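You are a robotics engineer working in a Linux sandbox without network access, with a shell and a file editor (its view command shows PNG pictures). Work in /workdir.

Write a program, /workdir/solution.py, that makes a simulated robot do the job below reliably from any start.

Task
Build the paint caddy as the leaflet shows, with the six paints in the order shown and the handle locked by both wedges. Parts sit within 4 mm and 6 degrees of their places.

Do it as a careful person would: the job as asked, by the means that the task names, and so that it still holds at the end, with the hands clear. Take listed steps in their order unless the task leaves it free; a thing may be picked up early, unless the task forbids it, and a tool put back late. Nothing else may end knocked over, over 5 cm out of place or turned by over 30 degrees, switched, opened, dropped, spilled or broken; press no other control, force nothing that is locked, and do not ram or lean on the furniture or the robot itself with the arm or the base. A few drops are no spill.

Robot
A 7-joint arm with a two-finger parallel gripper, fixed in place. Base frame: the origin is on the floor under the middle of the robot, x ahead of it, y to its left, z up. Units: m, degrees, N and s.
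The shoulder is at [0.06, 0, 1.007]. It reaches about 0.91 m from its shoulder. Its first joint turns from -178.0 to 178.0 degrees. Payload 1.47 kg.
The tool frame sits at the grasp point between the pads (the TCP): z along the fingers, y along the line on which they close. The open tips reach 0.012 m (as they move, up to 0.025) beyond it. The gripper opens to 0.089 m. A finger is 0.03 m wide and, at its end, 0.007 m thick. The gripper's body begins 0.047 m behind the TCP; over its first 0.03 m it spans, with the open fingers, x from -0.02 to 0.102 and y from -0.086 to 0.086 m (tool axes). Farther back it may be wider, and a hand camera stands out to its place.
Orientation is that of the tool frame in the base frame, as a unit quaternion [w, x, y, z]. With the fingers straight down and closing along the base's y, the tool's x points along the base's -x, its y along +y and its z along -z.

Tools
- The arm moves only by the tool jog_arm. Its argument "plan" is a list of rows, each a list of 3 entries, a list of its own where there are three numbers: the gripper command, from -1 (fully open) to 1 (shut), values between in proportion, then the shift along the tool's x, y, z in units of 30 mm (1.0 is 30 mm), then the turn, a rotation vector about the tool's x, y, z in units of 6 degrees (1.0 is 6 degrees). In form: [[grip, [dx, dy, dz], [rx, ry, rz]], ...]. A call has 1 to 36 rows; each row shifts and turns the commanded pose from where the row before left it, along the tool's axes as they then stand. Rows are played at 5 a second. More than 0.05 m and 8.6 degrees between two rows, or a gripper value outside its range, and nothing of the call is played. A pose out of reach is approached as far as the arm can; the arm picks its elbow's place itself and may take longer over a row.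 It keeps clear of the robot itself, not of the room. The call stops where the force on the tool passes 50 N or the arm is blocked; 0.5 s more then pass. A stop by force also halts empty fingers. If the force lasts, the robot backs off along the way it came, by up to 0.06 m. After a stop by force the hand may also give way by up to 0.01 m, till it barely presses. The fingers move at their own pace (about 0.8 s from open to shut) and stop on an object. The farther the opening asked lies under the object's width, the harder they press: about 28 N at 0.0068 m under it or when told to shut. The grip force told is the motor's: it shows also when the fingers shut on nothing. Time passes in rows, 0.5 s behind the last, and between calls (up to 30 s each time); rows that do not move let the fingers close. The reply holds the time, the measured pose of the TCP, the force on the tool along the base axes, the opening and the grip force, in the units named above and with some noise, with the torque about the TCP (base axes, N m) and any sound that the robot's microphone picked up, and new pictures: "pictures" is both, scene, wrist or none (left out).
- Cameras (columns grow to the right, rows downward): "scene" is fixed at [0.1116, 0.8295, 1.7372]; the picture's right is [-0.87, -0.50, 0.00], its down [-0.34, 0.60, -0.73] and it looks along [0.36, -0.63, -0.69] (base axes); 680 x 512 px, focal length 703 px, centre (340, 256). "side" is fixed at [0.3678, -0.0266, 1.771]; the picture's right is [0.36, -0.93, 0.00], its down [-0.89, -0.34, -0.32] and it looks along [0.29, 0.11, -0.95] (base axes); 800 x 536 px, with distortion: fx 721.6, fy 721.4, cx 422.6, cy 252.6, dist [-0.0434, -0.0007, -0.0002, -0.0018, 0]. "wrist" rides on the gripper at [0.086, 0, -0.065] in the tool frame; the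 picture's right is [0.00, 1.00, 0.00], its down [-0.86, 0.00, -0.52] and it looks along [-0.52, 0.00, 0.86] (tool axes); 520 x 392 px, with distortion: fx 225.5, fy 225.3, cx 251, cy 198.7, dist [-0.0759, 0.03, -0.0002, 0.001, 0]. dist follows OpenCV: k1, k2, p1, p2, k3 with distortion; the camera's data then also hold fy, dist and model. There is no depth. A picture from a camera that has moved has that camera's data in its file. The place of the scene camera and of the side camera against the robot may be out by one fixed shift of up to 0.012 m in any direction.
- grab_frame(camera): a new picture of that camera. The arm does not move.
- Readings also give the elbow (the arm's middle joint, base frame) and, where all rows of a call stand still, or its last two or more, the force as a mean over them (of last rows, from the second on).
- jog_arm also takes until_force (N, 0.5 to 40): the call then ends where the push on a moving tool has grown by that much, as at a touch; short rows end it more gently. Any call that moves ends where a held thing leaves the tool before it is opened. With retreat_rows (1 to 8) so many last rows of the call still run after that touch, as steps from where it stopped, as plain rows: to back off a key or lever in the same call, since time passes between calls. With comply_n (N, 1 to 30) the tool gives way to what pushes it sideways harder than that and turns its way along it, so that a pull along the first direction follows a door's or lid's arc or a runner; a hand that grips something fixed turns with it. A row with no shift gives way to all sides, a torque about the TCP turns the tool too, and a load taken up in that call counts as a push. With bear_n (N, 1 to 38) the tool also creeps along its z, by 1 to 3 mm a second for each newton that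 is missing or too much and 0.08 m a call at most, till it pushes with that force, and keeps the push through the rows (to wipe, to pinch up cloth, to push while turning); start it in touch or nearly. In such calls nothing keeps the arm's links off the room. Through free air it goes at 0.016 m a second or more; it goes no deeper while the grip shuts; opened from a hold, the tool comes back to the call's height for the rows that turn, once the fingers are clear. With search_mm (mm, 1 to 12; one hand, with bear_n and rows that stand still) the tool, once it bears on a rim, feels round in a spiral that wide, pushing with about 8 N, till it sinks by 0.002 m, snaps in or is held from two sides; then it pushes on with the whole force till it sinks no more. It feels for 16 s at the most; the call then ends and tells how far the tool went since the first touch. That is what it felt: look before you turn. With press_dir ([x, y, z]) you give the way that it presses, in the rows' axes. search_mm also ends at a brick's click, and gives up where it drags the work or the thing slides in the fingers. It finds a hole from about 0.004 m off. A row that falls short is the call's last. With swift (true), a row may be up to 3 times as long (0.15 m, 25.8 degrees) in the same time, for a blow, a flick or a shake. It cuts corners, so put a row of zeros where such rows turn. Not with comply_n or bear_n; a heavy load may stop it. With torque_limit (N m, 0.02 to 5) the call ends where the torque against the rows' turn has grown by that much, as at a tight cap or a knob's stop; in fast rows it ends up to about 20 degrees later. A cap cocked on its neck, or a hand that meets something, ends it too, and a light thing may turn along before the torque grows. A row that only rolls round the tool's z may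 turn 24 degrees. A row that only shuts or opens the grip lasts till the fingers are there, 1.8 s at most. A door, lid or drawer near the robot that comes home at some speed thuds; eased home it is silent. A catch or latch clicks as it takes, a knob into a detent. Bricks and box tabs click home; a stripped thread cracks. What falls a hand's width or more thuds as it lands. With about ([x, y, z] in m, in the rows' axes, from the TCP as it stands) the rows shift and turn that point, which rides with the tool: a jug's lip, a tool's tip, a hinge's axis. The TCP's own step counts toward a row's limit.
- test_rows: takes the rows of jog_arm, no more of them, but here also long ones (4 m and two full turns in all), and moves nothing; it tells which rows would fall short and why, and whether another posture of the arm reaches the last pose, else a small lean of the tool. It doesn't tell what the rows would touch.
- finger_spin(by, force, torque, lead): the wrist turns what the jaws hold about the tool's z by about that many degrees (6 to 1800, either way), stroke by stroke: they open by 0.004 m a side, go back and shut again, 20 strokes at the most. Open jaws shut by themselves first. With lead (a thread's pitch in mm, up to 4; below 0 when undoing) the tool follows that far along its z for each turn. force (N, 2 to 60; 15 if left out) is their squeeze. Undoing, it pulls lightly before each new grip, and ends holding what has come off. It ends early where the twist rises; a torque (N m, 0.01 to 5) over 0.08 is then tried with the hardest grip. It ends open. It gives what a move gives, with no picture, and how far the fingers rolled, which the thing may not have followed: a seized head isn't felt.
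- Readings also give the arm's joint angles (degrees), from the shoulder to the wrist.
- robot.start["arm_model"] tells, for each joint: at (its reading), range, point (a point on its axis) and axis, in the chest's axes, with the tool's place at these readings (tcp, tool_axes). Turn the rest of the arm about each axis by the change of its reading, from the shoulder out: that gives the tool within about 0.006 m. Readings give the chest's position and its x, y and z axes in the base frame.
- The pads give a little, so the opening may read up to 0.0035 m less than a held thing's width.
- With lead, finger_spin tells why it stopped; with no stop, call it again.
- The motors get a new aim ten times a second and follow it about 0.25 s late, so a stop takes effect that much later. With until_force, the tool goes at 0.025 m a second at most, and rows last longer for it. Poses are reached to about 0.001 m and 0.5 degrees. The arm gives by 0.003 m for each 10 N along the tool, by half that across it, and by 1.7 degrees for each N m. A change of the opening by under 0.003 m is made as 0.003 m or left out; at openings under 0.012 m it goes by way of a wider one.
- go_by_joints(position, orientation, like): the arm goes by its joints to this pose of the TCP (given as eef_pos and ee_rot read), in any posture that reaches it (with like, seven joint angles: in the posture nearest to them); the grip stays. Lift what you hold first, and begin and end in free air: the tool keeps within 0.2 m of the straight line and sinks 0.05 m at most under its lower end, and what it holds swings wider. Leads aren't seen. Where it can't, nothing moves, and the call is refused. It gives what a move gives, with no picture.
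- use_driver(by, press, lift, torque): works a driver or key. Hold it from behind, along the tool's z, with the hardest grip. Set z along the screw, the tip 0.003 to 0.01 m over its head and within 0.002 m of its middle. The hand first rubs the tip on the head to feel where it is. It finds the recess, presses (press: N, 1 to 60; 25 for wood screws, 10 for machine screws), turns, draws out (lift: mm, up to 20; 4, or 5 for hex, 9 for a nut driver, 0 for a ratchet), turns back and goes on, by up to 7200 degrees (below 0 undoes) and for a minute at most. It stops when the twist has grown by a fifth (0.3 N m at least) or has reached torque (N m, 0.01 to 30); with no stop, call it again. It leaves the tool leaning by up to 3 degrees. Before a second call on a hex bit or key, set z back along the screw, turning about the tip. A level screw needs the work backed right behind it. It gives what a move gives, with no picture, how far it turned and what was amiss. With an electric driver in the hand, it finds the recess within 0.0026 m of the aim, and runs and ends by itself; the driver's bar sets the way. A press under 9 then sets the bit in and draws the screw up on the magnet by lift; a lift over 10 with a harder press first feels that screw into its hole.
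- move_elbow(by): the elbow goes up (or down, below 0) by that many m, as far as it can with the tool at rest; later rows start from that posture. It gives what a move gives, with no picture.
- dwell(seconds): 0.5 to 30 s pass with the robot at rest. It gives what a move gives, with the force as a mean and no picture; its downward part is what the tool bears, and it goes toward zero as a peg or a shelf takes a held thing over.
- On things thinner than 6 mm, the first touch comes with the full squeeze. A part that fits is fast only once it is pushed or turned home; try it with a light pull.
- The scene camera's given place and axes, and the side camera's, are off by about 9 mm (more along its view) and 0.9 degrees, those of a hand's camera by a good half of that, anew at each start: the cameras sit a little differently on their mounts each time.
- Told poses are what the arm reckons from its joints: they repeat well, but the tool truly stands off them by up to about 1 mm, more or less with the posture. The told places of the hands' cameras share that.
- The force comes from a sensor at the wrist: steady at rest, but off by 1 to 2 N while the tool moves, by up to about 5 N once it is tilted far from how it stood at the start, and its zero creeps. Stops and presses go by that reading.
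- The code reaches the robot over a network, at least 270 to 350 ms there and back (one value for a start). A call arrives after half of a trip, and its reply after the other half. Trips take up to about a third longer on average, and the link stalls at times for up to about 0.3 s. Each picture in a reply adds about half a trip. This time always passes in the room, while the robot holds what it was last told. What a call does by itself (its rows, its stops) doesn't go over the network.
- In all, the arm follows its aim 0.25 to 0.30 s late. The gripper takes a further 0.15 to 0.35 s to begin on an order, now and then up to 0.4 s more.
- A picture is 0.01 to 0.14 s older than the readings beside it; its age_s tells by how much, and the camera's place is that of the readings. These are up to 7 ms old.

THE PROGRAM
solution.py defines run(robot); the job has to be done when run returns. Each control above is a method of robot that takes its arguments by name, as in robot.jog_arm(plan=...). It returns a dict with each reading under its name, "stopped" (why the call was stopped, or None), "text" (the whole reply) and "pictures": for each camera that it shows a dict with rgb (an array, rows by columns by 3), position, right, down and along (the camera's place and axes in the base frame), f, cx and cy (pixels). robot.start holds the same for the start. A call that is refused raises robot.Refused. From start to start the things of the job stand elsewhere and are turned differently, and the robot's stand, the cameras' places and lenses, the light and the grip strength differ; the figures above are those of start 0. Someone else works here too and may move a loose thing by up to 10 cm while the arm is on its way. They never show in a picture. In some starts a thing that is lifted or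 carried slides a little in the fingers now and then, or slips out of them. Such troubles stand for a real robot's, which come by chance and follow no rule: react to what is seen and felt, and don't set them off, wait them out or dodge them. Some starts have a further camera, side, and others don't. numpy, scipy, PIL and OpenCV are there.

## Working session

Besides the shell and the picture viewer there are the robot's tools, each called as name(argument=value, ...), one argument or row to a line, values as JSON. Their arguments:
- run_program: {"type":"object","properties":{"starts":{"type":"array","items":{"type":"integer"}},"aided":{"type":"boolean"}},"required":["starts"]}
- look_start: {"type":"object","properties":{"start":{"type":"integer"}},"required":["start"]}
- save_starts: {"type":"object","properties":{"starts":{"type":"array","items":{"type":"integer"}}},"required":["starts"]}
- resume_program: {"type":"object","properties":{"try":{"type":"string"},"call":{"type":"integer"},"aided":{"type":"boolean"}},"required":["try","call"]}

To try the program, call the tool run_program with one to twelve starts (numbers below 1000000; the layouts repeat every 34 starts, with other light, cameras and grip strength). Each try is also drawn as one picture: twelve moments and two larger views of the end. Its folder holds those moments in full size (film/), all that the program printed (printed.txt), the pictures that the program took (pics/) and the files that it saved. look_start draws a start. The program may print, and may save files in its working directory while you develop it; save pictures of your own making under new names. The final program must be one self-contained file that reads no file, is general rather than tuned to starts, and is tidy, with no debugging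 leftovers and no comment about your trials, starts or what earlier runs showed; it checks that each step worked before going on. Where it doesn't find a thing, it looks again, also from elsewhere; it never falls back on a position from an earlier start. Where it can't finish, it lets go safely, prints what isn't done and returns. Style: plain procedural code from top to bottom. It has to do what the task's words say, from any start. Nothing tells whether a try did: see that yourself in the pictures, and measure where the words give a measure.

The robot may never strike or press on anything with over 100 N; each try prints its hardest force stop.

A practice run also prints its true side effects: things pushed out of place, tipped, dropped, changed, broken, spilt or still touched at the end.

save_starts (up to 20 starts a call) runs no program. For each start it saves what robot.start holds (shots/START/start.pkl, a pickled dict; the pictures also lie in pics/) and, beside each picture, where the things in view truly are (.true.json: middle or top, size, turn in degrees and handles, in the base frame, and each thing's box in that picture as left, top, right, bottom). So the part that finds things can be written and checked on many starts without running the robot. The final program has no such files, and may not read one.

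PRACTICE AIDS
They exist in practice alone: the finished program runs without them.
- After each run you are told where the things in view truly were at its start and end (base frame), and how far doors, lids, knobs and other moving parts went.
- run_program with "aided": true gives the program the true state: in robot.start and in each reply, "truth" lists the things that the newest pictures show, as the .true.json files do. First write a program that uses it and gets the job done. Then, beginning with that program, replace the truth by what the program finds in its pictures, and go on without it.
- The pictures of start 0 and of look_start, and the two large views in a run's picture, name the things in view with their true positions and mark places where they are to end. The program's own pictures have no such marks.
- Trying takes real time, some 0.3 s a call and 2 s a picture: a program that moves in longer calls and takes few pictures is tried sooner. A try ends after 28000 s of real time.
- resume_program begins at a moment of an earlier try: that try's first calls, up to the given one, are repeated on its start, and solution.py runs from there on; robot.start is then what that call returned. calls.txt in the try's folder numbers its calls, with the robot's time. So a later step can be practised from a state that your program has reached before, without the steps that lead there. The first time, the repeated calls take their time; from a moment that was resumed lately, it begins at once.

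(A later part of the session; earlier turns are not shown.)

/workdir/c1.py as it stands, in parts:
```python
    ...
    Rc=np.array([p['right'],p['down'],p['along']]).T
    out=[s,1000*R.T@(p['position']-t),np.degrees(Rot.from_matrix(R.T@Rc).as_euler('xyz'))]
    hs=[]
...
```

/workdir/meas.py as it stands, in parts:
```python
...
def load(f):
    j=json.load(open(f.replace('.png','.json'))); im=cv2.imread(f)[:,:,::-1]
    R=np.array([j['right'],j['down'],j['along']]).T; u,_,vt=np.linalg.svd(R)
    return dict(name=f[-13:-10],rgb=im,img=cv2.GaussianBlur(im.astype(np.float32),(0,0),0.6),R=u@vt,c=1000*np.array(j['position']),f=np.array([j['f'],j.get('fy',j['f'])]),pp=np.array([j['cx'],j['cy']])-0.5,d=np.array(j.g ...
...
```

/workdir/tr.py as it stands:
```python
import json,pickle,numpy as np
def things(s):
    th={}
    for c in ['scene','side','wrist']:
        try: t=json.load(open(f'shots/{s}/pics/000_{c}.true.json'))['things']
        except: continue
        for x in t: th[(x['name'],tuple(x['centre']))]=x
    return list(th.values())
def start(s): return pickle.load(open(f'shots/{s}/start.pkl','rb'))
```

View /workdir/pics/b.png

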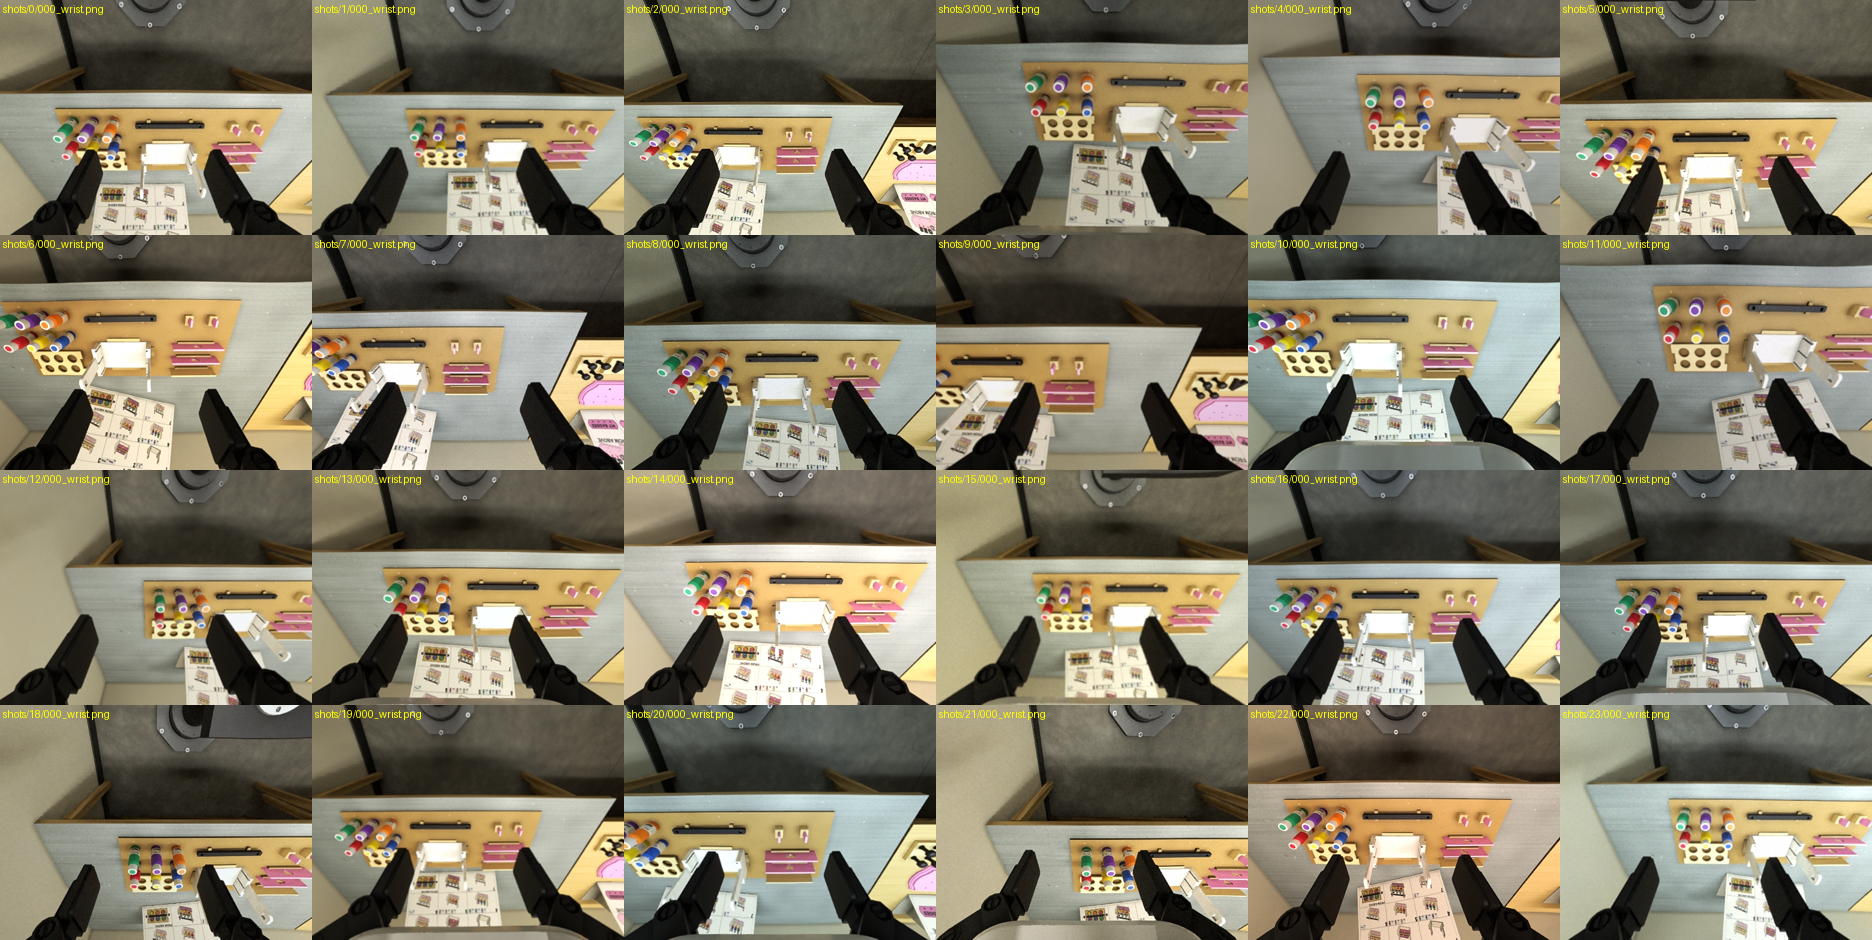

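```bash
mkdir -p /workdir/src && cd /workdir/src && cat > a_geom.py <<'E'
"""Builds the paint caddy: sides and divider, deck, six paints, handle, two wedges.

Lengths are in mm and angles in degrees; a pose is a 4 x 4 matrix in the robot's base frame.
A part's own frame lies under its middle, with y along its length and z up.
Parts are found by fitting their edges to pictures of the wrist camera, and put in by feel.
"""
from types import SimpleNamespace

import cv2
import numpy as np
from scipy.optimize import linear_sum_assignment
from scipy.spatial.transform import Rotation


class Trouble(Exception):
    """A step did not work."""


# ---------------------------------------------------------------- poses

def pose(x=0.0, y=0.0, z=0.0, rx=0.0, ry=0.0, rz=0.0):
    """A shift, with a turn given as a rotation vector."""
    matrix = np.eye(4)
    matrix[:3, :3] = Rotation.from_rotvec([rx, ry, rz], degrees=True).as_matrix()
    matrix[:3, 3] = x, y, z
    return matrix


def between(a, b):
    """The six numbers of the pose that leads from a to b, in a's axes."""
    step = inv(a) @ b
    return np.r_[step[:3, 3], Rotation.from_matrix(step[:3, :3]).as_rotvec(degrees=True)]


def apply(matrix, points):
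    return np.asarray(points) @ matrix[:3, :3].T + matrix[:3, 3]


def hand(x=0.0, y=0.0, z=0.0, side=0.0):
    """The tool pointing down, with its camera standing out toward the azimuth `side`."""
    return pose(x, y, z, rz=side) @ pose(rx=180)


inv = np.linalg.inv
norm = np.linalg.norm


# ---------------------------------------------------------------- the kit

def polyline(corners, spacing=4.0):
    """Points along a line through the corners, each with its direction: rows of six numbers."""
    rows = []
    for a, b in zip(np.array(corners[:-1], float), np.array(corners[1:], float)):
        count = max(2, round(norm(b - a) / spacing))
        margin = min(1.5 / norm(b - a), 0.25)
        for t in np.linspace(margin, 1 - margin, count):
            rows.append(np.r_[a + t * (b - a), (b - a) / norm(b - a)])
    return np.array(rows)


def level(z, corners, spacing=4.0):
    return polyline([(x, y, z) for x, y in corners], spacing)


def upright(x, y, low, high):
    return polyline([(x, y, low), (x, y, high)], 7.0)


def ring(x, y, z, radius, count=20):
    angle = (np.arange(count) + 0.5) * 2 * np.pi / count
    cos, sin = np.cos(angle), np.sin(angle)
    return np.c_[x + radius * cos, y + radius * sin, z + 0 * cos, -sin, cos, 0 * cos]


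def shape(edges, boxes, face, whole=()):
    """A shape from the edges, solid boxes and face points of its quarter at x, y >= 0."""
    signs = [np.array([sx, sy, 1.0]) for sx in (-1, 1) for sy in (-1, 1)]
    return SimpleNamespace(
        edges=np.vstack([line * np.r_[s, s] for s in signs for line in edges] + list(whole)),
        boxes=np.array([np.sort(np.array(box) * s, axis=0) for s in signs for box in boxes]),
        face=np.vstack([np.array(face) * s for s in signs]))


BOARD = shape([level(0, [(150, 0), (150, 380), (0, 380)], 16)], [[(0, 0, -4), (150, 380, -1)]],
              [(140, y, 0) for y in range(20, 380, 50)])
BASE = shape(
    [level(60, [(24, 95), (55, 95), (55, 80), (50.2, 80), (50.2, 85.8), (43.8, 85.8), (43.8, 80),
                (3.2, 80)]),
     level(9, [(55, 0), (55, 78)], 7), level(9, [(6, 80), (42, 80)], 7)]
    + [upright(x, 80, 12, 58) for x in (3.2, 43.8, 50.2, 55)] + [upright(55, 95, 12, 58)]
    + [upright(21.8, y, 66, 162) for y in (86, 95)]
    + [level(174, [(0, y), (10, y)]) for y in (86, 95)]
    + [polyline([(0, y, 150), (9.3, y, 150), (9.3, y, 164), (0, y, 164)]) for y in (86, 95)],
    [[(-1, -1, 0), (55, 95, 9)], [(3.2, 80, 0), (43.8, 95, 60)], [(50.2, 80, 0), (55, 95, 60)],
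     [(-1, 85.8, 0), (55, 95, 60)], [(-1, 86, 0), (21.8, 95, 150)],
     [(9.3, 86, 0), (21.8, 95, 168)], [(-1, 86, 164), (16, 95, 174)]],
    [(x, 90, 60) for x in (30, 38, 46)] + [(5, 90, 174)])
PANEL = shape(
    [level(50.2, [(3, 0), (3, 84)], 6), level(50.2, [(0, 85), (2.5, 85)]), upright(3, 85, 4, 48)],
    [[(-1, -1, 0), (3, 85, 50.2)]], [(0, y, 50.2) for y in range(10, 80, 10)])
DECK = shape(
    [level(6, [(55, 0), (55, 95), (22.5, 95), (22.5, 85.5), (0, 85.5)], 5)],
    [[(-1, -1, 0), (55, 85.5, 6)], [(22.5, -1, 0), (55, 95, 6)]],
    [(x, y, 6) for x in (0, 48) for y in (27, 78)],
    [ring(x, y, 6, 18) for x in (-23.5, 23.5) for y in (-54, 0, 54)])
PAINT = shape(
    [], [[(-1, -1, 0), (16, 16, 72)], [(-1, -1, 0), (12, 12, 100)]],
    [(3, 3, 100), (14, 5, 72), (5, 14, 72)], [ring(0, 0, 100, 12.75), ring(0, 0, 100, 8.7, 16)])
HANDLE = shape(
    [level(12, [(8.7, 0), (8.7, 108)], 6), level(12, [(0, 113.6), (5, 113.6)], 2),
     level(12, [(0, 95.6), (4.85, 95.6), (4.85, 103.1), (0, 103.1)])],
    [[(-1, -1, 0), (8.7, 113.6, 12)]], [(3, y, 12) for y in range(20, 90, 15)])
WEDGE = shape(
    [level(54, [(0, 3), (9, 3)], 2), level(54, [(10.4, 0), (10.4, 2.5)]),
     polyline([(10.4, 3, 32), (10.4, 3, 51)], 4)],
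    [[(-1, -1, 27), (10.4, 3, 54)]], [(2, 0, 54), (6, 0, 54)])

HUES = {'red': 355, 'orange': 30, 'yellow': 53, 'green': 150, 'blue': 218, 'purple': 277,
        'pink': 320, 'wood': 45}


def part(name, form, colour, rack=None, seat=None):
    """rack: where the work board keeps the part. seat: where it belongs in the base."""
    return SimpleNamespace(name=name, shape=form, colour=colour, rack=rack, seat=seat,
                           pose=None, hold=None, done=False)


board = part('work board', BOARD, 'wood')
base = part('base', BASE, 'white', pose(45, 0, 0))
panels = [part('front side', PANEL, 'pink', pose(0, 255, 0), pose(-47, 0, 9)),
          part('back side', PANEL, 'pink', pose(55, 255, 0), pose(47, 0, 9)),
          part('divider', PANEL, 'wood', pose(110, 255, 0), pose(0, 0, 9))]
deck = part('deck', DECK, 'wood', pose(78, -255, 10), pose(0, 0, 60))
paints = [part(colour + ' paint', PAINT, colour, seat=pose(x, y, 9))
          for x, row in ((23.5, ('green', 'blue', 'purple')), (-23.5, ('red', 'orange', 'yellow')))
          for y, colour in zip((54, 0, -54), row)]
handle = part('handle', HANDLE, 'black', pose(-95, 0, 10), pose(0, 0, 150))
wedges = [part('left wedge', WEDGE, 'pink', pose(-90, 290, 2), pose(0, 99.3, 136)),
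          part('right wedge', WEDGE, 'pink', pose(-90, 215, 2), pose(0, -99.3, 136))]
STEPS = panels + [deck] + paints + [handle] + wedges
THINGS = [board, base] + STEPS

# What the program knows of the arm. mount: the camera's told pose in the tool frame.
# lens: the camera's true pose against its told one.
arm = SimpleNamespace(robot=None, tool=None, aim=None, grip=-1.0, gap=0.0, force=None,
                      mount=None, lens=np.eye(4))


E
cat > b_see.py <<'E'
# ---------------------------------------------------------------- seeing

def make_view(picture, gap):
    """A picture of the wrist camera, with its told pose and the finger gap."""
    axes = np.array([picture['right'], picture['down'], picture['along']]).T
    told = np.eye(4)
    told[:3, :3] = Rotation.from_matrix(axes).as_matrix()
    told[:3, 3] = 1000 * np.array(picture['position'])
    return SimpleNamespace(
        image=cv2.GaussianBlur(np.asarray(picture['rgb'], np.float32), (0, 0), 0.6),
        told=told, gap=gap, dist=picture.get('dist', np.zeros(5)),
        focal=np.array([picture['f'], picture.get('fy', picture['f'])]),
        centre=np.array([picture['cx'], picture['cy']]) - 0.5)


def camera(view):
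    return view.told @ arm.lens


def tool_in(view):
    return view.told @ inv(arm.mount)


def pose_in(view, thing):
    """Where the thing is in this view; a held thing rides with the tool."""
    return thing.pose if thing.hold is None else tool_in(view) @ thing.hold


def pixels(view, local):
    """Projects points that are given in the camera's frame."""
    depth = np.maximum(local[..., 2], 1.0)
    x, y = local[..., 0] / depth, local[..., 1] / depth
    r = np.minimum(x * x + y * y, 4.0)
    k1, k2, p1, p2, k3 = view.dist
    gain = 1 + r * (k1 + r * (k2 + r * k3))
    bent = np.stack([x * gain + 2 * p1 * x * y + p2 * (r + 2 * x * x),
                     y * gain + 2 * p2 * x * y + p1 * (r + 2 * y * y)], axis=-1)
    return bent * view.focal + view.centre


def sample(view, places):
    """The colours at a two-dimensional array of pixel places."""
    return cv2.remap(view.image, places.astype(np.float32), None, cv2.INTER_LINEAR,
                     borderMode=cv2.BORDER_REPLICATE)


def fingertip(gap):
    """How far the finger tips reach beyond the TCP."""
    return np.interp(gap, [0, 30, 52, 66, 89], [25, 24.2, 22.2, 19.3, 12])


def hand_boxes(gap):
    tip, half = fingertip(gap), gap / 2
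    boxes = [[(-17, half - 0.7, tip - 14), (17, half + 10, tip + 1.5)],
             [(-17, half - 0.7, tip - 50), (17, half + 15, tip - 10)],
             [(-17, half, -60), (17, half + 32, tip - 42)], [(-30, -1, -120), (30, 58, -46)]]
    return np.array([np.sort(np.array(box) * [1, s, 1], axis=0) for s in (-1, 1) for box in boxes])


def shaded(eye, points, frame, boxes):
    """Which points the boxes, given in that frame, hide from the eye."""
    points = apply(inv(frame), points)[:, None]
    rays = apply(inv(frame), eye) - points + 1e-9
    a, b = (boxes[:, 0] + 0.1 - points) / rays, (boxes[:, 1] - 0.1 - points) / rays
    enter, leave = np.minimum(a, b).max(axis=2), np.maximum(a, b).min(axis=2)
    return ((leave > np.maximum(enter, 0)) & (enter < 1)).any(axis=1)


def in_sight(view, points, skip=None, things=THINGS):
    """Which points lie in the picture, hidden neither by the hand nor by a known thing."""
    local = apply(inv(camera(view)), points)
    places = pixels(view, local)
    size = np.array(view.image.shape[1::-1])
    seen = (local[:, 2] > 20) & (places > 5).all(axis=1) & (places < size - 6).all(axis=1)
    eye = camera(view)[:3, 3]
    seen[seen] = ~shaded(eye, points[seen], tool_in(view), hand_boxes(view.gap))
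    for thing in things:
        if thing.pose is not None and thing is not skip:
            seen[seen] = ~shaded(eye, points[seen], pose_in(view, thing), thing.shape.boxes)
    return seen


def bottle_outline(eye):
    """The edges of a bottle that depend on where it is seen from: flanks and near foot."""
    azimuth, distance = np.arctan2(eye[1], eye[0]), np.hypot(eye[0], eye[1])
    if distance < 45:
        return []
    foot = ring(0, 0, 1, 16.5, 32)
    lines = [foot[foot[:, :2] @ eye[:2] > 9 * distance]]
    for radius, low, high in ((17, 5, 64), (12.75, 82, 97)):
        for sign in (-1, 1):
            angle = azimuth + sign * np.arccos(radius / distance)
            lines.append(upright(radius * np.cos(angle), radius * np.sin(angle), low, high))
    return lines


def visible_edges(view, thing):
    """The thing's edge points that this view should show, in the thing's frame."""
    frame, edges = pose_in(view, thing), thing.shape.edges
    if thing.shape is PAINT:
        edges = np.vstack([edges] + bottle_outline(apply(inv(frame), camera(view)[:3, 3])))
    skip = thing if thing.shape is PAINT else None
    return edges[in_sight(view, apply(frame, edges[:, :3]), skip)]


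def match_edges(view, thing, radius):
    """Looks across each edge of the thing for the picture's edge, within so many pixels.

    Gives the misses in pixels, their slopes against a step of the thing and against a step of
    the camera, and the number of points that were tried."""
    edges = visible_edges(view, thing)
    frame = inv(camera(view)) @ pose_in(view, thing)
    local = apply(frame, edges[:, :3])
    place = pixels(view, local)
    along = pixels(view, local + edges[:, 3:] @ frame[:3, :3].T) - place
    keep = norm(along, axis=1) > 0.15
    if not keep.any():
        return np.zeros(0), np.zeros((0, 6)), np.zeros((0, 6)), 0
    edges, local, place, along = edges[keep], local[keep], place[keep], along[keep]
    along /= norm(along, axis=1)[:, None]
    across = along[:, ::-1] * [-1, 1]
    steps = np.arange(-radius - 1, radius + 1.01, 0.5)
    line = place[:, None] + steps[:, None] * across[:, None]
    profile = sum(sample(view, line + shift * along[:, None]) for shift in (-1, 0, 1)) / 3
    rise = norm(profile[:, 2:] - profile[:, :-2], axis=2)
    left, middle, right = rise[:, :-2], rise[:, 1:-1], rise[:, 2:]
    peaks = ((middle >= left) & (middle > right) & (middle > 7)) * np.sqrt(middle)
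    peaks *= np.exp(-(steps[2:-2] / radius) ** 2)
    best = np.arange(len(edges)), peaks.argmax(axis=1)
    bend = np.minimum(left[best] - 2 * middle[best] + right[best], -1e-6)
    miss = steps[2:-2][best[1]] + 0.25 * (left[best] - right[best]) / bend
    slope = np.stack([((pixels(view, local + 0.01 * axis) - place) * across).sum(axis=1) / 0.01
                      for axis in np.eye(3)], axis=1)
    own = slope @ frame[:3, :3]
    by_thing = np.c_[own, np.radians(np.cross(edges[:, :3], own))]
    by_camera = -np.c_[slope, np.radians(np.cross(local, slope))]
    found = peaks[best] > 0
    return miss[found], by_thing[found], by_camera[found], len(edges)


def set_pose(thing, new):
    """Sets the pose that is being fitted: that in the hand if it is held, else that in the room."""
    if thing.hold is None:
        thing.pose = new
    else:
        thing.hold = new


def get_pose(thing):
    return thing.pose if thing.hold is None else thing.hold


STANDING = (5, 5, 0.5, 0.15, 0.15, 3)


def fit(things, views, spread=STANDING, radii=(3, 2, 1.5, 1.5), lens_spread=None):
    """Moves the things, and the camera if asked, until their edges lie on those in the views.

    spread: how far each of the six numbers of a pose is expected to be off."""
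    priors = [get_pose(thing) for thing in things] + [arm.lens]
    stiffness = np.r_[np.tile(spread, len(things)), lens_spread or [1e-6] * 6] ** -2.0
    for radius in radii:
        misses, slopes = [], []
        for index, thing in enumerate(things):
            for view in views:
                miss, by_thing, by_camera, _ = match_edges(view, thing, radius)
                slope = np.zeros((len(miss), len(stiffness)))
                slope[:, 6 * index:6 * index + 6], slope[:, -6:] = by_thing, by_camera
                misses.append(miss)
                slopes.append(slope)
        miss, slope = np.concatenate(misses), np.vstack(slopes)
        current = [get_pose(thing) for thing in things] + [arm.lens]
        drift = np.concatenate([between(a, b) for a, b in zip(priors, current)])
        step = np.zeros(len(stiffness))
        for _ in range(6):
            weight = 1.5 / (1 + ((miss - slope @ step) / (radius / 4)) ** 2)
            step = np.linalg.solve(slope.T @ (weight[:, None] * slope) + np.diag(stiffness),
                                   slope.T @ (weight * miss) - stiffness * drift)
        for thing, old, change in zip(things, current, step.reshape(-1, 6)):
            set_pose(thing, old @ pose(*change))
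        arm.lens = arm.lens @ pose(*step[-6:])


def support(thing, views):
    """The share of the thing's visible edge points that the views show."""
    matches = [match_edges(view, thing, 1.5) for view in views]
    hits = sum((np.abs(match[0]) < 0.9).sum() for match in matches)
    return hits / max(sum(match[3] for match in matches), 12)


def colour_of(thing, views):
    """Hue, saturation and brightness of the thing's faces, or None if none is in sight."""
    colours = []
    for view in views:
        points = apply(pose_in(view, thing), thing.shape.face)
        points = points[in_sight(view, points, thing)]
        if len(points):
            colours.extend(sample(view, pixels(view, apply(inv(camera(view)), points))[None])[0])
    if not colours:
        return None
    hsv = cv2.cvtColor(np.array([colours], np.float32) / 255, cv2.COLOR_RGB2HSV)[0]
    weight = hsv[:, 1] ** 3 * np.where(hsv[:, 2] > 0.97, 0.2, 1.0)
    hue = np.degrees(np.angle(weight @ np.exp(1j * np.radians(hsv[:, 0]))))
    return hue % 360, np.percentile(hsv[:, 1], 70), np.median(hsv[:, 2])


def hue_gap(hue, colour):
    return abs((hue - HUES[colour] + 180) % 360 - 180)


def has_its_colour(thing, views):
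    colour = colour_of(thing, views)
    if colour is None:
        return False
    hue, saturation, brightness = colour
    if thing.colour == 'black':
        return brightness < 0.45
    if thing.colour == 'white':
        return saturation < 0.3 and brightness > 0.5
    if thing.shape is PAINT:
        nearest = min(paints, key=lambda paint: hue_gap(hue, paint.colour))
        return saturation > 0.3 and nearest is thing
    return brightness > 0.4 and hue_gap(hue, thing.colour) < 35


def edge_field(view, xs, ys, z):
    """The picture's edges laid on the plane at height z, as twice their angle on the unit circle."""
    grid = np.stack(np.broadcast_arrays(xs[None, :], ys[:, None], z), axis=-1)
    flat = sample(view, pixels(view, apply(inv(camera(view)), grid)))
    seen = in_sight(view, grid[::3, ::3].reshape(-1, 3), things=())
    seen = seen.reshape(grid[::3, ::3].shape[:2]).repeat(3, 0).repeat(3, 1)[:len(ys), :len(xs)]
    rise = (cv2.Sobel(flat, -1, 1, 0) + 1j * cv2.Sobel(flat, -1, 0, 1)) / 8
    return seen * (rise ** 2).sum(axis=2) / ((np.abs(rise) ** 2).sum(axis=2) + 60)


def candidates(form, views, guess, reach, turns=(0,), cell=1.0, count=1):
    """The poses, shifted from the guess by up to `reach` and turned about the upright, at which
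    the shape's level edges fit the views best. Gives pairs of score and pose."""
    edges = np.c_[form.edges[:, :3] @ guess[:3, :3].T, form.edges[:, 3:] @ guess[:3, :3].T]
    edges = edges[np.abs(edges[:, 5]) < 0.3]
    heights = np.round(edges[:, 2])
    margin = int(norm(edges[:, :2], axis=1).max() / cell) + 2
    nx, ny = (np.broadcast_to(reach, 2) / cell).astype(int)
    xs = guess[0, 3] + cell * np.arange(-nx - margin, nx + margin + 1)
    ys = guess[1, 3] + cell * np.arange(-ny - margin, ny + margin + 1)
    fields = {z: sum(edge_field(view, xs, ys, guess[2, 3] + z) for view in views)
              for z in set(heights)}
    scores = np.zeros((len(turns), 2 * ny + 1, 2 * nx + 1))
    for score, turn in zip(scores, turns):
        spin = np.exp(1j * np.radians(turn))
        for (x, y, _, dx, dy, _), z in zip(edges, heights):
            place = (x + 1j * y) * spin / cell
            i, j = margin + round(place.imag), margin + round(place.real)
            facing = -np.conj((dx + 1j * dy) * spin) ** 2
            score += (fields[z][i:i + 2 * ny + 1, j:j + 2 * nx + 1] * facing).real
    found = []
    for _ in range(count):
        k, i, j = np.unravel_index(scores.argmax(), scores.shape)
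        new = pose(rz=turns[k]) @ guess
        new[:3, 3] = guess[:3, 3] + [(j - nx) * cell, (i - ny) * cell, 0]
        found.append((scores[k, i, j] / len(edges) / len(views), new))
        near = int(12 / cell)
        scores[:, max(i - near, 0):i + near + 1, max(j - near, 0):j + near + 1] = -np.inf
    return found


E
cd /workdir && cat > off.py <<'E'
import json,glob,time,sys
exec(open('src/a_geom.py').read()+open('src/b_see.py').read())
np.set_printoptions(precision=2,suppress=True,linewidth=170)
def loadv(f,gap=88.8):
    j=json.load(open(f.replace('.png','.json'))); j['rgb']=cv2.imread(f)[:,:,::-1]
    v=make_view(j,gap); v.name=f; v.rgb=j['rgb']; return v
arm.mount=pose(86,0,-65)@pose(rz=90)@pose(rx=-31.13)
def draw(v,things=None,s=2,boxes=False):
    im=cv2.resize(np.ascontiguousarray(v.rgb),None,fx=s,fy=s,interpolation=cv2.INTER_CUBIC)
    for t in things or THINGS:
        if t.pose is None: continue
        e=visible_edges(v,t)
        for u in pixels(v,apply(inv(camera(v))@pose_in(v,t),e[:,:3])): cv2.circle(im,tuple(np.round(((u+.5)*s-.5)*16).astype(int)),14,(0,0,255) if t.hold is None else (0,255,0),-1,cv2.LINE_AA,4)
    if boxes:
        for b in hand_boxes(v.gap):
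            c=np.array([[b[i,0],b[j,1],b[k,2]] for i in(0,1) for j in(0,1) for k in(0,1)])
            l=apply(inv(camera(v))@tool_in(v),c)
            if l[:,2].min()<5: continue
            u=(pixels(v,l)*s).astype(np.int32); cv2.polylines(im,[cv2.convexHull(u)],True,(255,0,0))
    cv2.putText(im,v.name[-30:],(4,14),0,0.5,(255,0,0))
    return im
def tile(ims,cols,out):
    h=max(i.shape[0] for i in ims);w=max(i.shape[1] for i in ims)
    W=np.zeros((h*((len(ims)+cols-1)//cols),w*cols,3),np.uint8)
    for i,m in enumerate(ims): W[h*(i//cols):h*(i//cols)+m.shape[0],w*(i%cols):w*(i%cols)+m.shape[1]]=m
    cv2.imwrite(out,W[:,:,::-1])
def rel(t,o=None): return between(o if o is not None else base.pose,t.pose)
E
cat > t1.py <<'E'
exec(open('off.py').read())
from tr import things
for s in range(0,40):
    v=loadv(f'shots/{s}/pics/000_wrist.png')
    t0=time.time()
    c=[candidates(BOARD,[v],pose(620,0,z),(250,350),range(-24,25,3),5)[0] for z in range(690,811,10)]
    c.sort(key=lambda x:-x[0])
    tb=[x for x in things(s) if 'board' in x['name']][0]
    print(s,round(c[0][0],2),between(pose(1000*tb['centre'][0],1000*tb['centre'][1],748.6),c[0][1]),round(time.time()-t0,1))
E
python t1.py
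```

```text
0 0.57 [ 3.  -5.   1.4  0.   0.   0. ] 1.0Traceback (most recent call last):
  File "/workdir/t1.py", line 8, in <module>
    tb=[x for x in things(s) if 'board' in x['name']][0]
       ~~~~~~~~~~~~~~~~~~~~~~~~~~~~~~~~~~~~~~~~~~~~~~^^^
IndexError: list index out of range
```

```bash
cd /workdir && sed -i "s/tb=\[x for x in things(s) if 'board' in x\['name'\]\]\[0\]/tb=[x for x in things(s) if 'caddy handle' in x['name']][0]; tb['centre'][0]+=0.095/" t1.py && python t1.py
```

```text
0 0.57 [ 3.  -5.   1.4  0.   0.   0. ] 1.0
1 0.61 [ 3.  -5.   1.4  0.   0.   0. ] 1.0
2 0.61 [ 18.   15.  -48.6   0.    0.    0. ] 0.9
3 0.58 [-2.   5.   1.4  0.   0.   0. ] 0.9
4 0.54 [-2.   5.  11.4  0.   0.   0. ] 0.9
5 0.53 [ 8.   0.  11.4  0.   0.   0. ] 1.0
6 0.74 [ 8.  -5.   1.4  0.   0.   0. ] 0.9
7 0.59 [-67.  245.   31.4   0.    0.    0. ] 0.9
8 0.52 [3.  5.  1.4 0.  0.  0. ] 0.9
9 0.54 [-57.  245.   11.4   0.    0.    0. ] 0.9
10 0.69 [-2.   5.  -8.6  0.   0.   0. ] 0.9
11 0.59 [-7.  -5.   1.4  0.   0.   0. ] 0.9
12 0.5 [-22.    5.   31.4   0.    0.    0. ] 0.9
13 0.58 [ 3.  -5.   1.4  0.   0.   0. ] 1.0
14 0.6 [-12.    5.   11.4   0.    0.    0. ] 0.9
15 0.65 [3.  5.  1.4 0.  0.  0. ] 1.0
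16 0.54 [ 23.   55.  -58.6   0.    0.    0. ] 0.9
17 0.58 [ 8.  -5.  -8.6  0.   0.   0. ] 0.9
18 0.49 [-7.   0.  11.4  0.   0.   0. ] 0.9
19 0.6 [-62.  230.   11.4   0.    0.    0. ] 1.0
20 0.59 [-52.  235.   11.4   0.    0.    0. ] 0.9
21 0.48 [ 3.   0.  -8.6  0.   0.   0. ] 1.0
22 0.58 [3.  0.  1.4 0.  0.  0. ] 1.0
23 0.58 [ 8.  -5.   1.4  0.   0.   0. ] 1.0
24 0.65 [-7.   0.   1.4  0.   0.   0. ] 1.0
25 0.59 [-92.  185.   51.4   0.    0.    0. ] 1.0
26 0.57 [-52.  235.   21.4   0.    0.    0. ] 1.0
27 0.48 [-12.    5.   21.4   0.    0.    0. ] 1.0
28 0.62 [ 3.  -5.  11.4  0.   0.   0. ] 1.0
29 0.73 [3.  5.  1.4 0.  0.  0. ] 1.0
30 0.58 [-62.  230.   21.4   0.    0.    0. ] 0.9
31 0.65 [ 3.   5.  -8.6  0.   0.   0. ] 1.0
32 0.52 [-17.    0.   21.4   0.    0.    0. ] 0.9
33 0.47 [ -47.  -215.    51.4    0.     0.     0. ] 0.9
34 0.58 [3.  0.  1.4 0.  0.  0. ] 0.9
35 0.54 [-52.  225.   11.4   0.    0.    0. ] 0.9
36 0.55 [-72.  215.   31.4   0.    0.    0. ] 0.9
37 0.53 [-2.  -5.  11.4  0.   0.   0. ] 0.9
38 0.51 [-2.   5.   1.4  0.   0.   0. ] 0.9
39 0.69 [ 3.  10.   1.4  0.   0.   0. ] 0.9
```

```bash
cd /workdir && cat > t1.py <<'E'
exec(open('off.py').read())
from tr import things
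def kit_shape():
    edges = [BOARD.edges] + [np.c_[apply(t.rack, t.shape.edges[::4, :3]), t.shape.edges[::4, 3:]] for t in THINGS if t.rack is not None]
    edges=np.vstack(edges)
    return SimpleNamespace(edges=edges[edges[:,2]<65])
K=kit_shape(); print(len(K.edges))
for s in range(0,40):
    v=loadv(f'shots/{s}/pics/000_wrist.png')
    t0=time.time()
    c=[candidates(K,[v],pose(620,0,z),(250,350),range(-12,13,2),4)[0] for z in range(700,801,10)]
    c.sort(key=lambda x:-x[0])
    tb=[x for x in things(s) if 'caddy handle' in x['name']][0]; tb['centre'][0]+=0.095
    print(s,round(c[0][0],2),between(pose(1000*tb['centre'][0],1000*tb['centre'][1],748.6),c[0][1]),round(time.time()-t0,1))
E
python t1.py
```

```text
388
0 0.48 [-3.   0.   1.4  0.   0.   0. ] 3.7
1 0.59 [-11.   -4.   11.4   0.    0.    0. ] 3.9
2 0.54 [-5.  -8.   1.4  0.   0.   0. ] 4.1
3 0.64 [-1.   8.   1.4  0.   0.   0. ] 3.9
4 0.56 [5.  6.  1.4 0.  0.  0. ] 4.1
5 0.38 [ 7.   2.  11.4  0.   0.   0. ] 4.1
6 0.72 [-3.  -2.  11.4  0.   0.   0. ] 4.2
7 0.62 [-5.   4.  11.4  0.   0.   0. ] 4.3
8 0.43 [3.  4.  1.4 0.  0.  0. ] 4.2
9 0.43 [-7.   6.   1.4  0.   0.   0. ] 4.2
10 0.66 [-1.   8.  -8.6  0.   0.   0. ] 3.9
11 0.61 [-7.  -2.   1.4  0.   0.   0. ] 3.9
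12 0.5 [-11.    4.   11.4   0.    0.    0. ] 4.2
13 0.59 [-1.  -6.   1.4  0.   0.   0. ] 4.0
14 0.6 [-5.   8.   1.4  0.   0.   0. ] 4.1
15 0.62 [-5.   6.   1.4  0.   0.   0. ] 4.3
16 0.46 [-7.   8.   1.4  0.   0.   0. ] 4.3
17 0.49 [ 5.  -2.  -8.6  0.   0.   0. ] 4.1
18 0.49 [ 7.  -2.   1.4  0.   0.   0. ] 3.8
19 0.48 [-3.  -4.  -8.6  0.   0.   0. ] 3.8
20 0.58 [1.  2.  1.4 0.  0.  0. ] 3.6
21 0.44 [-1.  -4.  -8.6  0.   0.   0. ] 3.5
22 0.57 [3.  2.  1.4 0.  0.  0. ] 3.7
23 0.61 [5.  0.  1.4 0.  0.  0. ] 3.6
24 0.63 [-7.   0.   1.4  0.   0.   0. ] 3.8
25 0.4 [ 7.  16.  -8.6  0.   0.   0. ] 3.4
26 0.6 [5.  6.  1.4 0.  0.  0. ] 3.4
27 0.47 [3.  6.  1.4 0.  0.  0. ] 3.4
28 0.6 [ 1.  -4.  11.4  0.   0.   0. ] 3.4
29 0.74 [1.  6.  1.4 0.  0.  0. ] 3.4
30 0.56 [-3.   0.   1.4  0.   0.   0. ] 3.7
31 0.69 [ 1.   4.  -8.6  0.   0.   0. ] 3.8
32 0.55 [-7.  -2.  11.4  0.   0.   0. ] 3.8
33 0.44 [ 1.  -4.   1.4  0.   0.   0. ] 3.6
34 0.56 [1.  0.  1.4 0.  0.  0. ] 4.0
35 0.51 [-3.  -8.   1.4  0.   0.   0. ] 3.7
36 0.41 [11.   0.  -8.6  0.   0.   0. ] 4.1
37 0.57 [-5.  -4.  11.4  0.   0.   0. ] 3.9
38 0.52 [-7.   2.   1.4  0.   0.   0. ] 4.0
39 0.68 [-1.  10.   1.4  0.   0.   0. ] 4.1
```

```bash
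cd /workdir/src && cat > c_move.py <<'E'
# ---------------------------------------------------------------- moving

FLANGE, WRIST_OFFSET, STRETCH = 246.7, 76.0, 643.0
STILL = [0.0, 0.0, 0.0], [0.0, 0.0, 0.0]


def note(reply):
    """Keeps the readings of a reply."""
    w, x, y, z = reply['ee_rot']
    arm.tool = np.eye(4)
    arm.tool[:3, :3] = Rotation.from_quat([x, y, z, w]).as_matrix()
    arm.tool[:3, 3] = 1000 * np.array(reply['eef_pos'])
    arm.gap = 1000 * reply['finger_gap']
    arm.force = np.array(reply['ft_force'])
    return reply


def apart(a, b):
    """How far two poses differ, counting a degree as 2 mm."""
    step = between(a, b)
    return np.hypot(norm(step[:3]), 2 * norm(step[3:]))


def reaches(tool):
    """Whether the wrist joint stays near enough to the shoulder."""
    back = arm.shoulder - apply(tool, [0, 0, -FLANGE])
    axial = back @ tool[:3, 2]
    return np.hypot(axial, norm(back - axial * tool[:3, 2]) - WRIST_OFFSET) <= STRETCH


def within_reach(tool, pivot=None, axis=None):
    """The tool pose, tipped about the pivot toward the shoulder as little as its reach needs."""
    pivot = tool[:3, 3] if pivot is None else pivot
    if axis is None:
        axis = np.cross(pivot - arm.shoulder, [0, 0, 1])
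    for angle in np.arange(0, 40, 0.2):
        tipped = pose(*pivot, *(axis / norm(axis) * angle)) @ pose(*-pivot) @ tool
        if reaches(tipped):
            return tipped
    raise Trouble('a place is out of reach')


def stations(start, goal, step):
    """Poses on the straight way to the goal, at most `step` mm and step / 2 degrees apart."""
    way = between(start, goal)
    count = max(1, norm(way[:3]) / step, norm(way[3:]) / min(step / 2, 8))
    count = int(np.ceil(count))
    return [start @ pose(*(way * k / count)) for k in range(1, count + 1)]


def move(*goals, step=35.0, **options):
    """Moves the tool through the poses, `step` mm a row. Tells whether nothing stopped it."""
    path = [arm.aim]
    for goal in goals:
        path += stations(path[-1], goal, step)
    for first in range(0, len(path) - 1, 36):
        piece = path[first:first + 37]
        rows = [between(a, b) for a, b in zip(piece, piece[1:])]
        plan = [[arm.grip, (row[:3] / 30).tolist(), (row[3:] / 6).tolist()] for row in rows]
        reply = note(arm.robot.jog_arm(plan=plan, **options))
        arm.aim = piece[-1]
        if reply['stopped']:
            passed = [p for a, b in zip(piece, piece[1:]) for p in stations(a, b, step / 8)]
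            arm.aim = min(passed, key=lambda p: apart(p, arm.tool))
            if 'commanded pose now lies' not in reply['stopped']:
                arm.aim = arm.tool
            return False
    return True


def travel(*goals, step=35.0):
    """A move through free air."""
    if not move(*goals, step=step):
        raise Trouble('the arm was stopped on its way')


def swing_to(goal):
    """Goes to a pose high over the work by the joints, into the posture with the elbow up."""
    azimuth = np.degrees(np.arctan2(*(goal[:3, 3] - arm.shoulder)[1::-1]))
    side = np.degrees(np.arctan2(goal[1, 0], goal[0, 0]))
    x, y, z, w = Rotation.from_matrix(goal[:3, :3]).as_quat()
    try:
        reply = note(arm.robot.go_by_joints(position=(goal[:3, 3] / 1000).tolist(),
                                            orientation=[w, x, y, z],
                                            like=[azimuth, 10, 0, 100, 0, 75, azimuth - side]))
    except arm.robot.Refused:
        travel(goal)
        return
    arm.aim = arm.tool if reply['stopped'] else goal
    if reply['stopped']:
        raise Trouble('the arm was stopped on its way')


def set_gap(gap):
    """Opens or shuts the fingers; at 0 they squeeze what is between them."""
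    arm.grip = float(np.clip(1 - gap / 44.4, -1, 1))
    note(arm.robot.jog_arm(plan=[[arm.grip, *STILL]]))


def look():
    """Lets the arm settle and takes a picture with the wrist camera."""
    reply = note(arm.robot.jog_arm(plan=[[arm.grip, *STILL]], pictures='wrist'))
    view = make_view(reply['pictures']['wrist'], arm.gap)
    arm.mounts.append(between(np.eye(4), inv(arm.tool) @ view.told))
    arm.mount = pose(*np.mean(arm.mounts, axis=0))
    return view


E
cat > /workdir/body.py <<'E'
def run(robot):
    arm.robot=robot; note(robot.start); arm.aim=arm.tool; arm.mounts=[]
    arm.shoulder=1000*(np.array(robot.start['chest position'])+robot.start['arm_model']['point'][1])
    np.set_printoptions(precision=2,suppress=True,linewidth=170)
    up=arm.tool.copy(); up[2,3]=1200
    travel(up)
    V=[]
    for y in (-60,160):
        swing_to(hand(450,y,1200)@pose(ry=30)); V.append(look()); print(arm.mounts[-1],between(arm.aim,arm.tool))
    edges = [BOARD.edges] + [np.c_[apply(t.rack, t.shape.edges[::4, :3]), t.shape.edges[::4, 3:]] for t in THINGS if t.rack is not None]
    edges=np.vstack(edges); K=SimpleNamespace(edges=edges[edges[:,2]<65])
    sc,B=max((candidates(K,V,pose(620,0,z),(250,350),range(-12,13,2),4)[0] for z in range(700,801,10)),key=lambda c:c[0])
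    print(sc,between(np.eye(4),B))
    for x,y,z,side,lean in [(-40,0,300,0,35),(30,0,250,0,0),(-20,60,250,90,0),(-20,170,250,90,35),(-20,220,260,90,-20),(-20,-60,250,-90,0),(-20,-170,250,-90,35),(-20,-220,260,-90,-20)]:
        swing_to(within_reach(B@hand(x,y,z,side)@pose(ry=lean))); V.append(look()); r=robot.dwell(seconds=0.5); print(arm.mounts[-1],between(arm.aim,arm.tool),r['time'],r['joint angles'])
E
cd /workdir && cat src/a_geom.py src/b_see.py src/c_move.py body.py > solution.py
```

```text
(no output)
```

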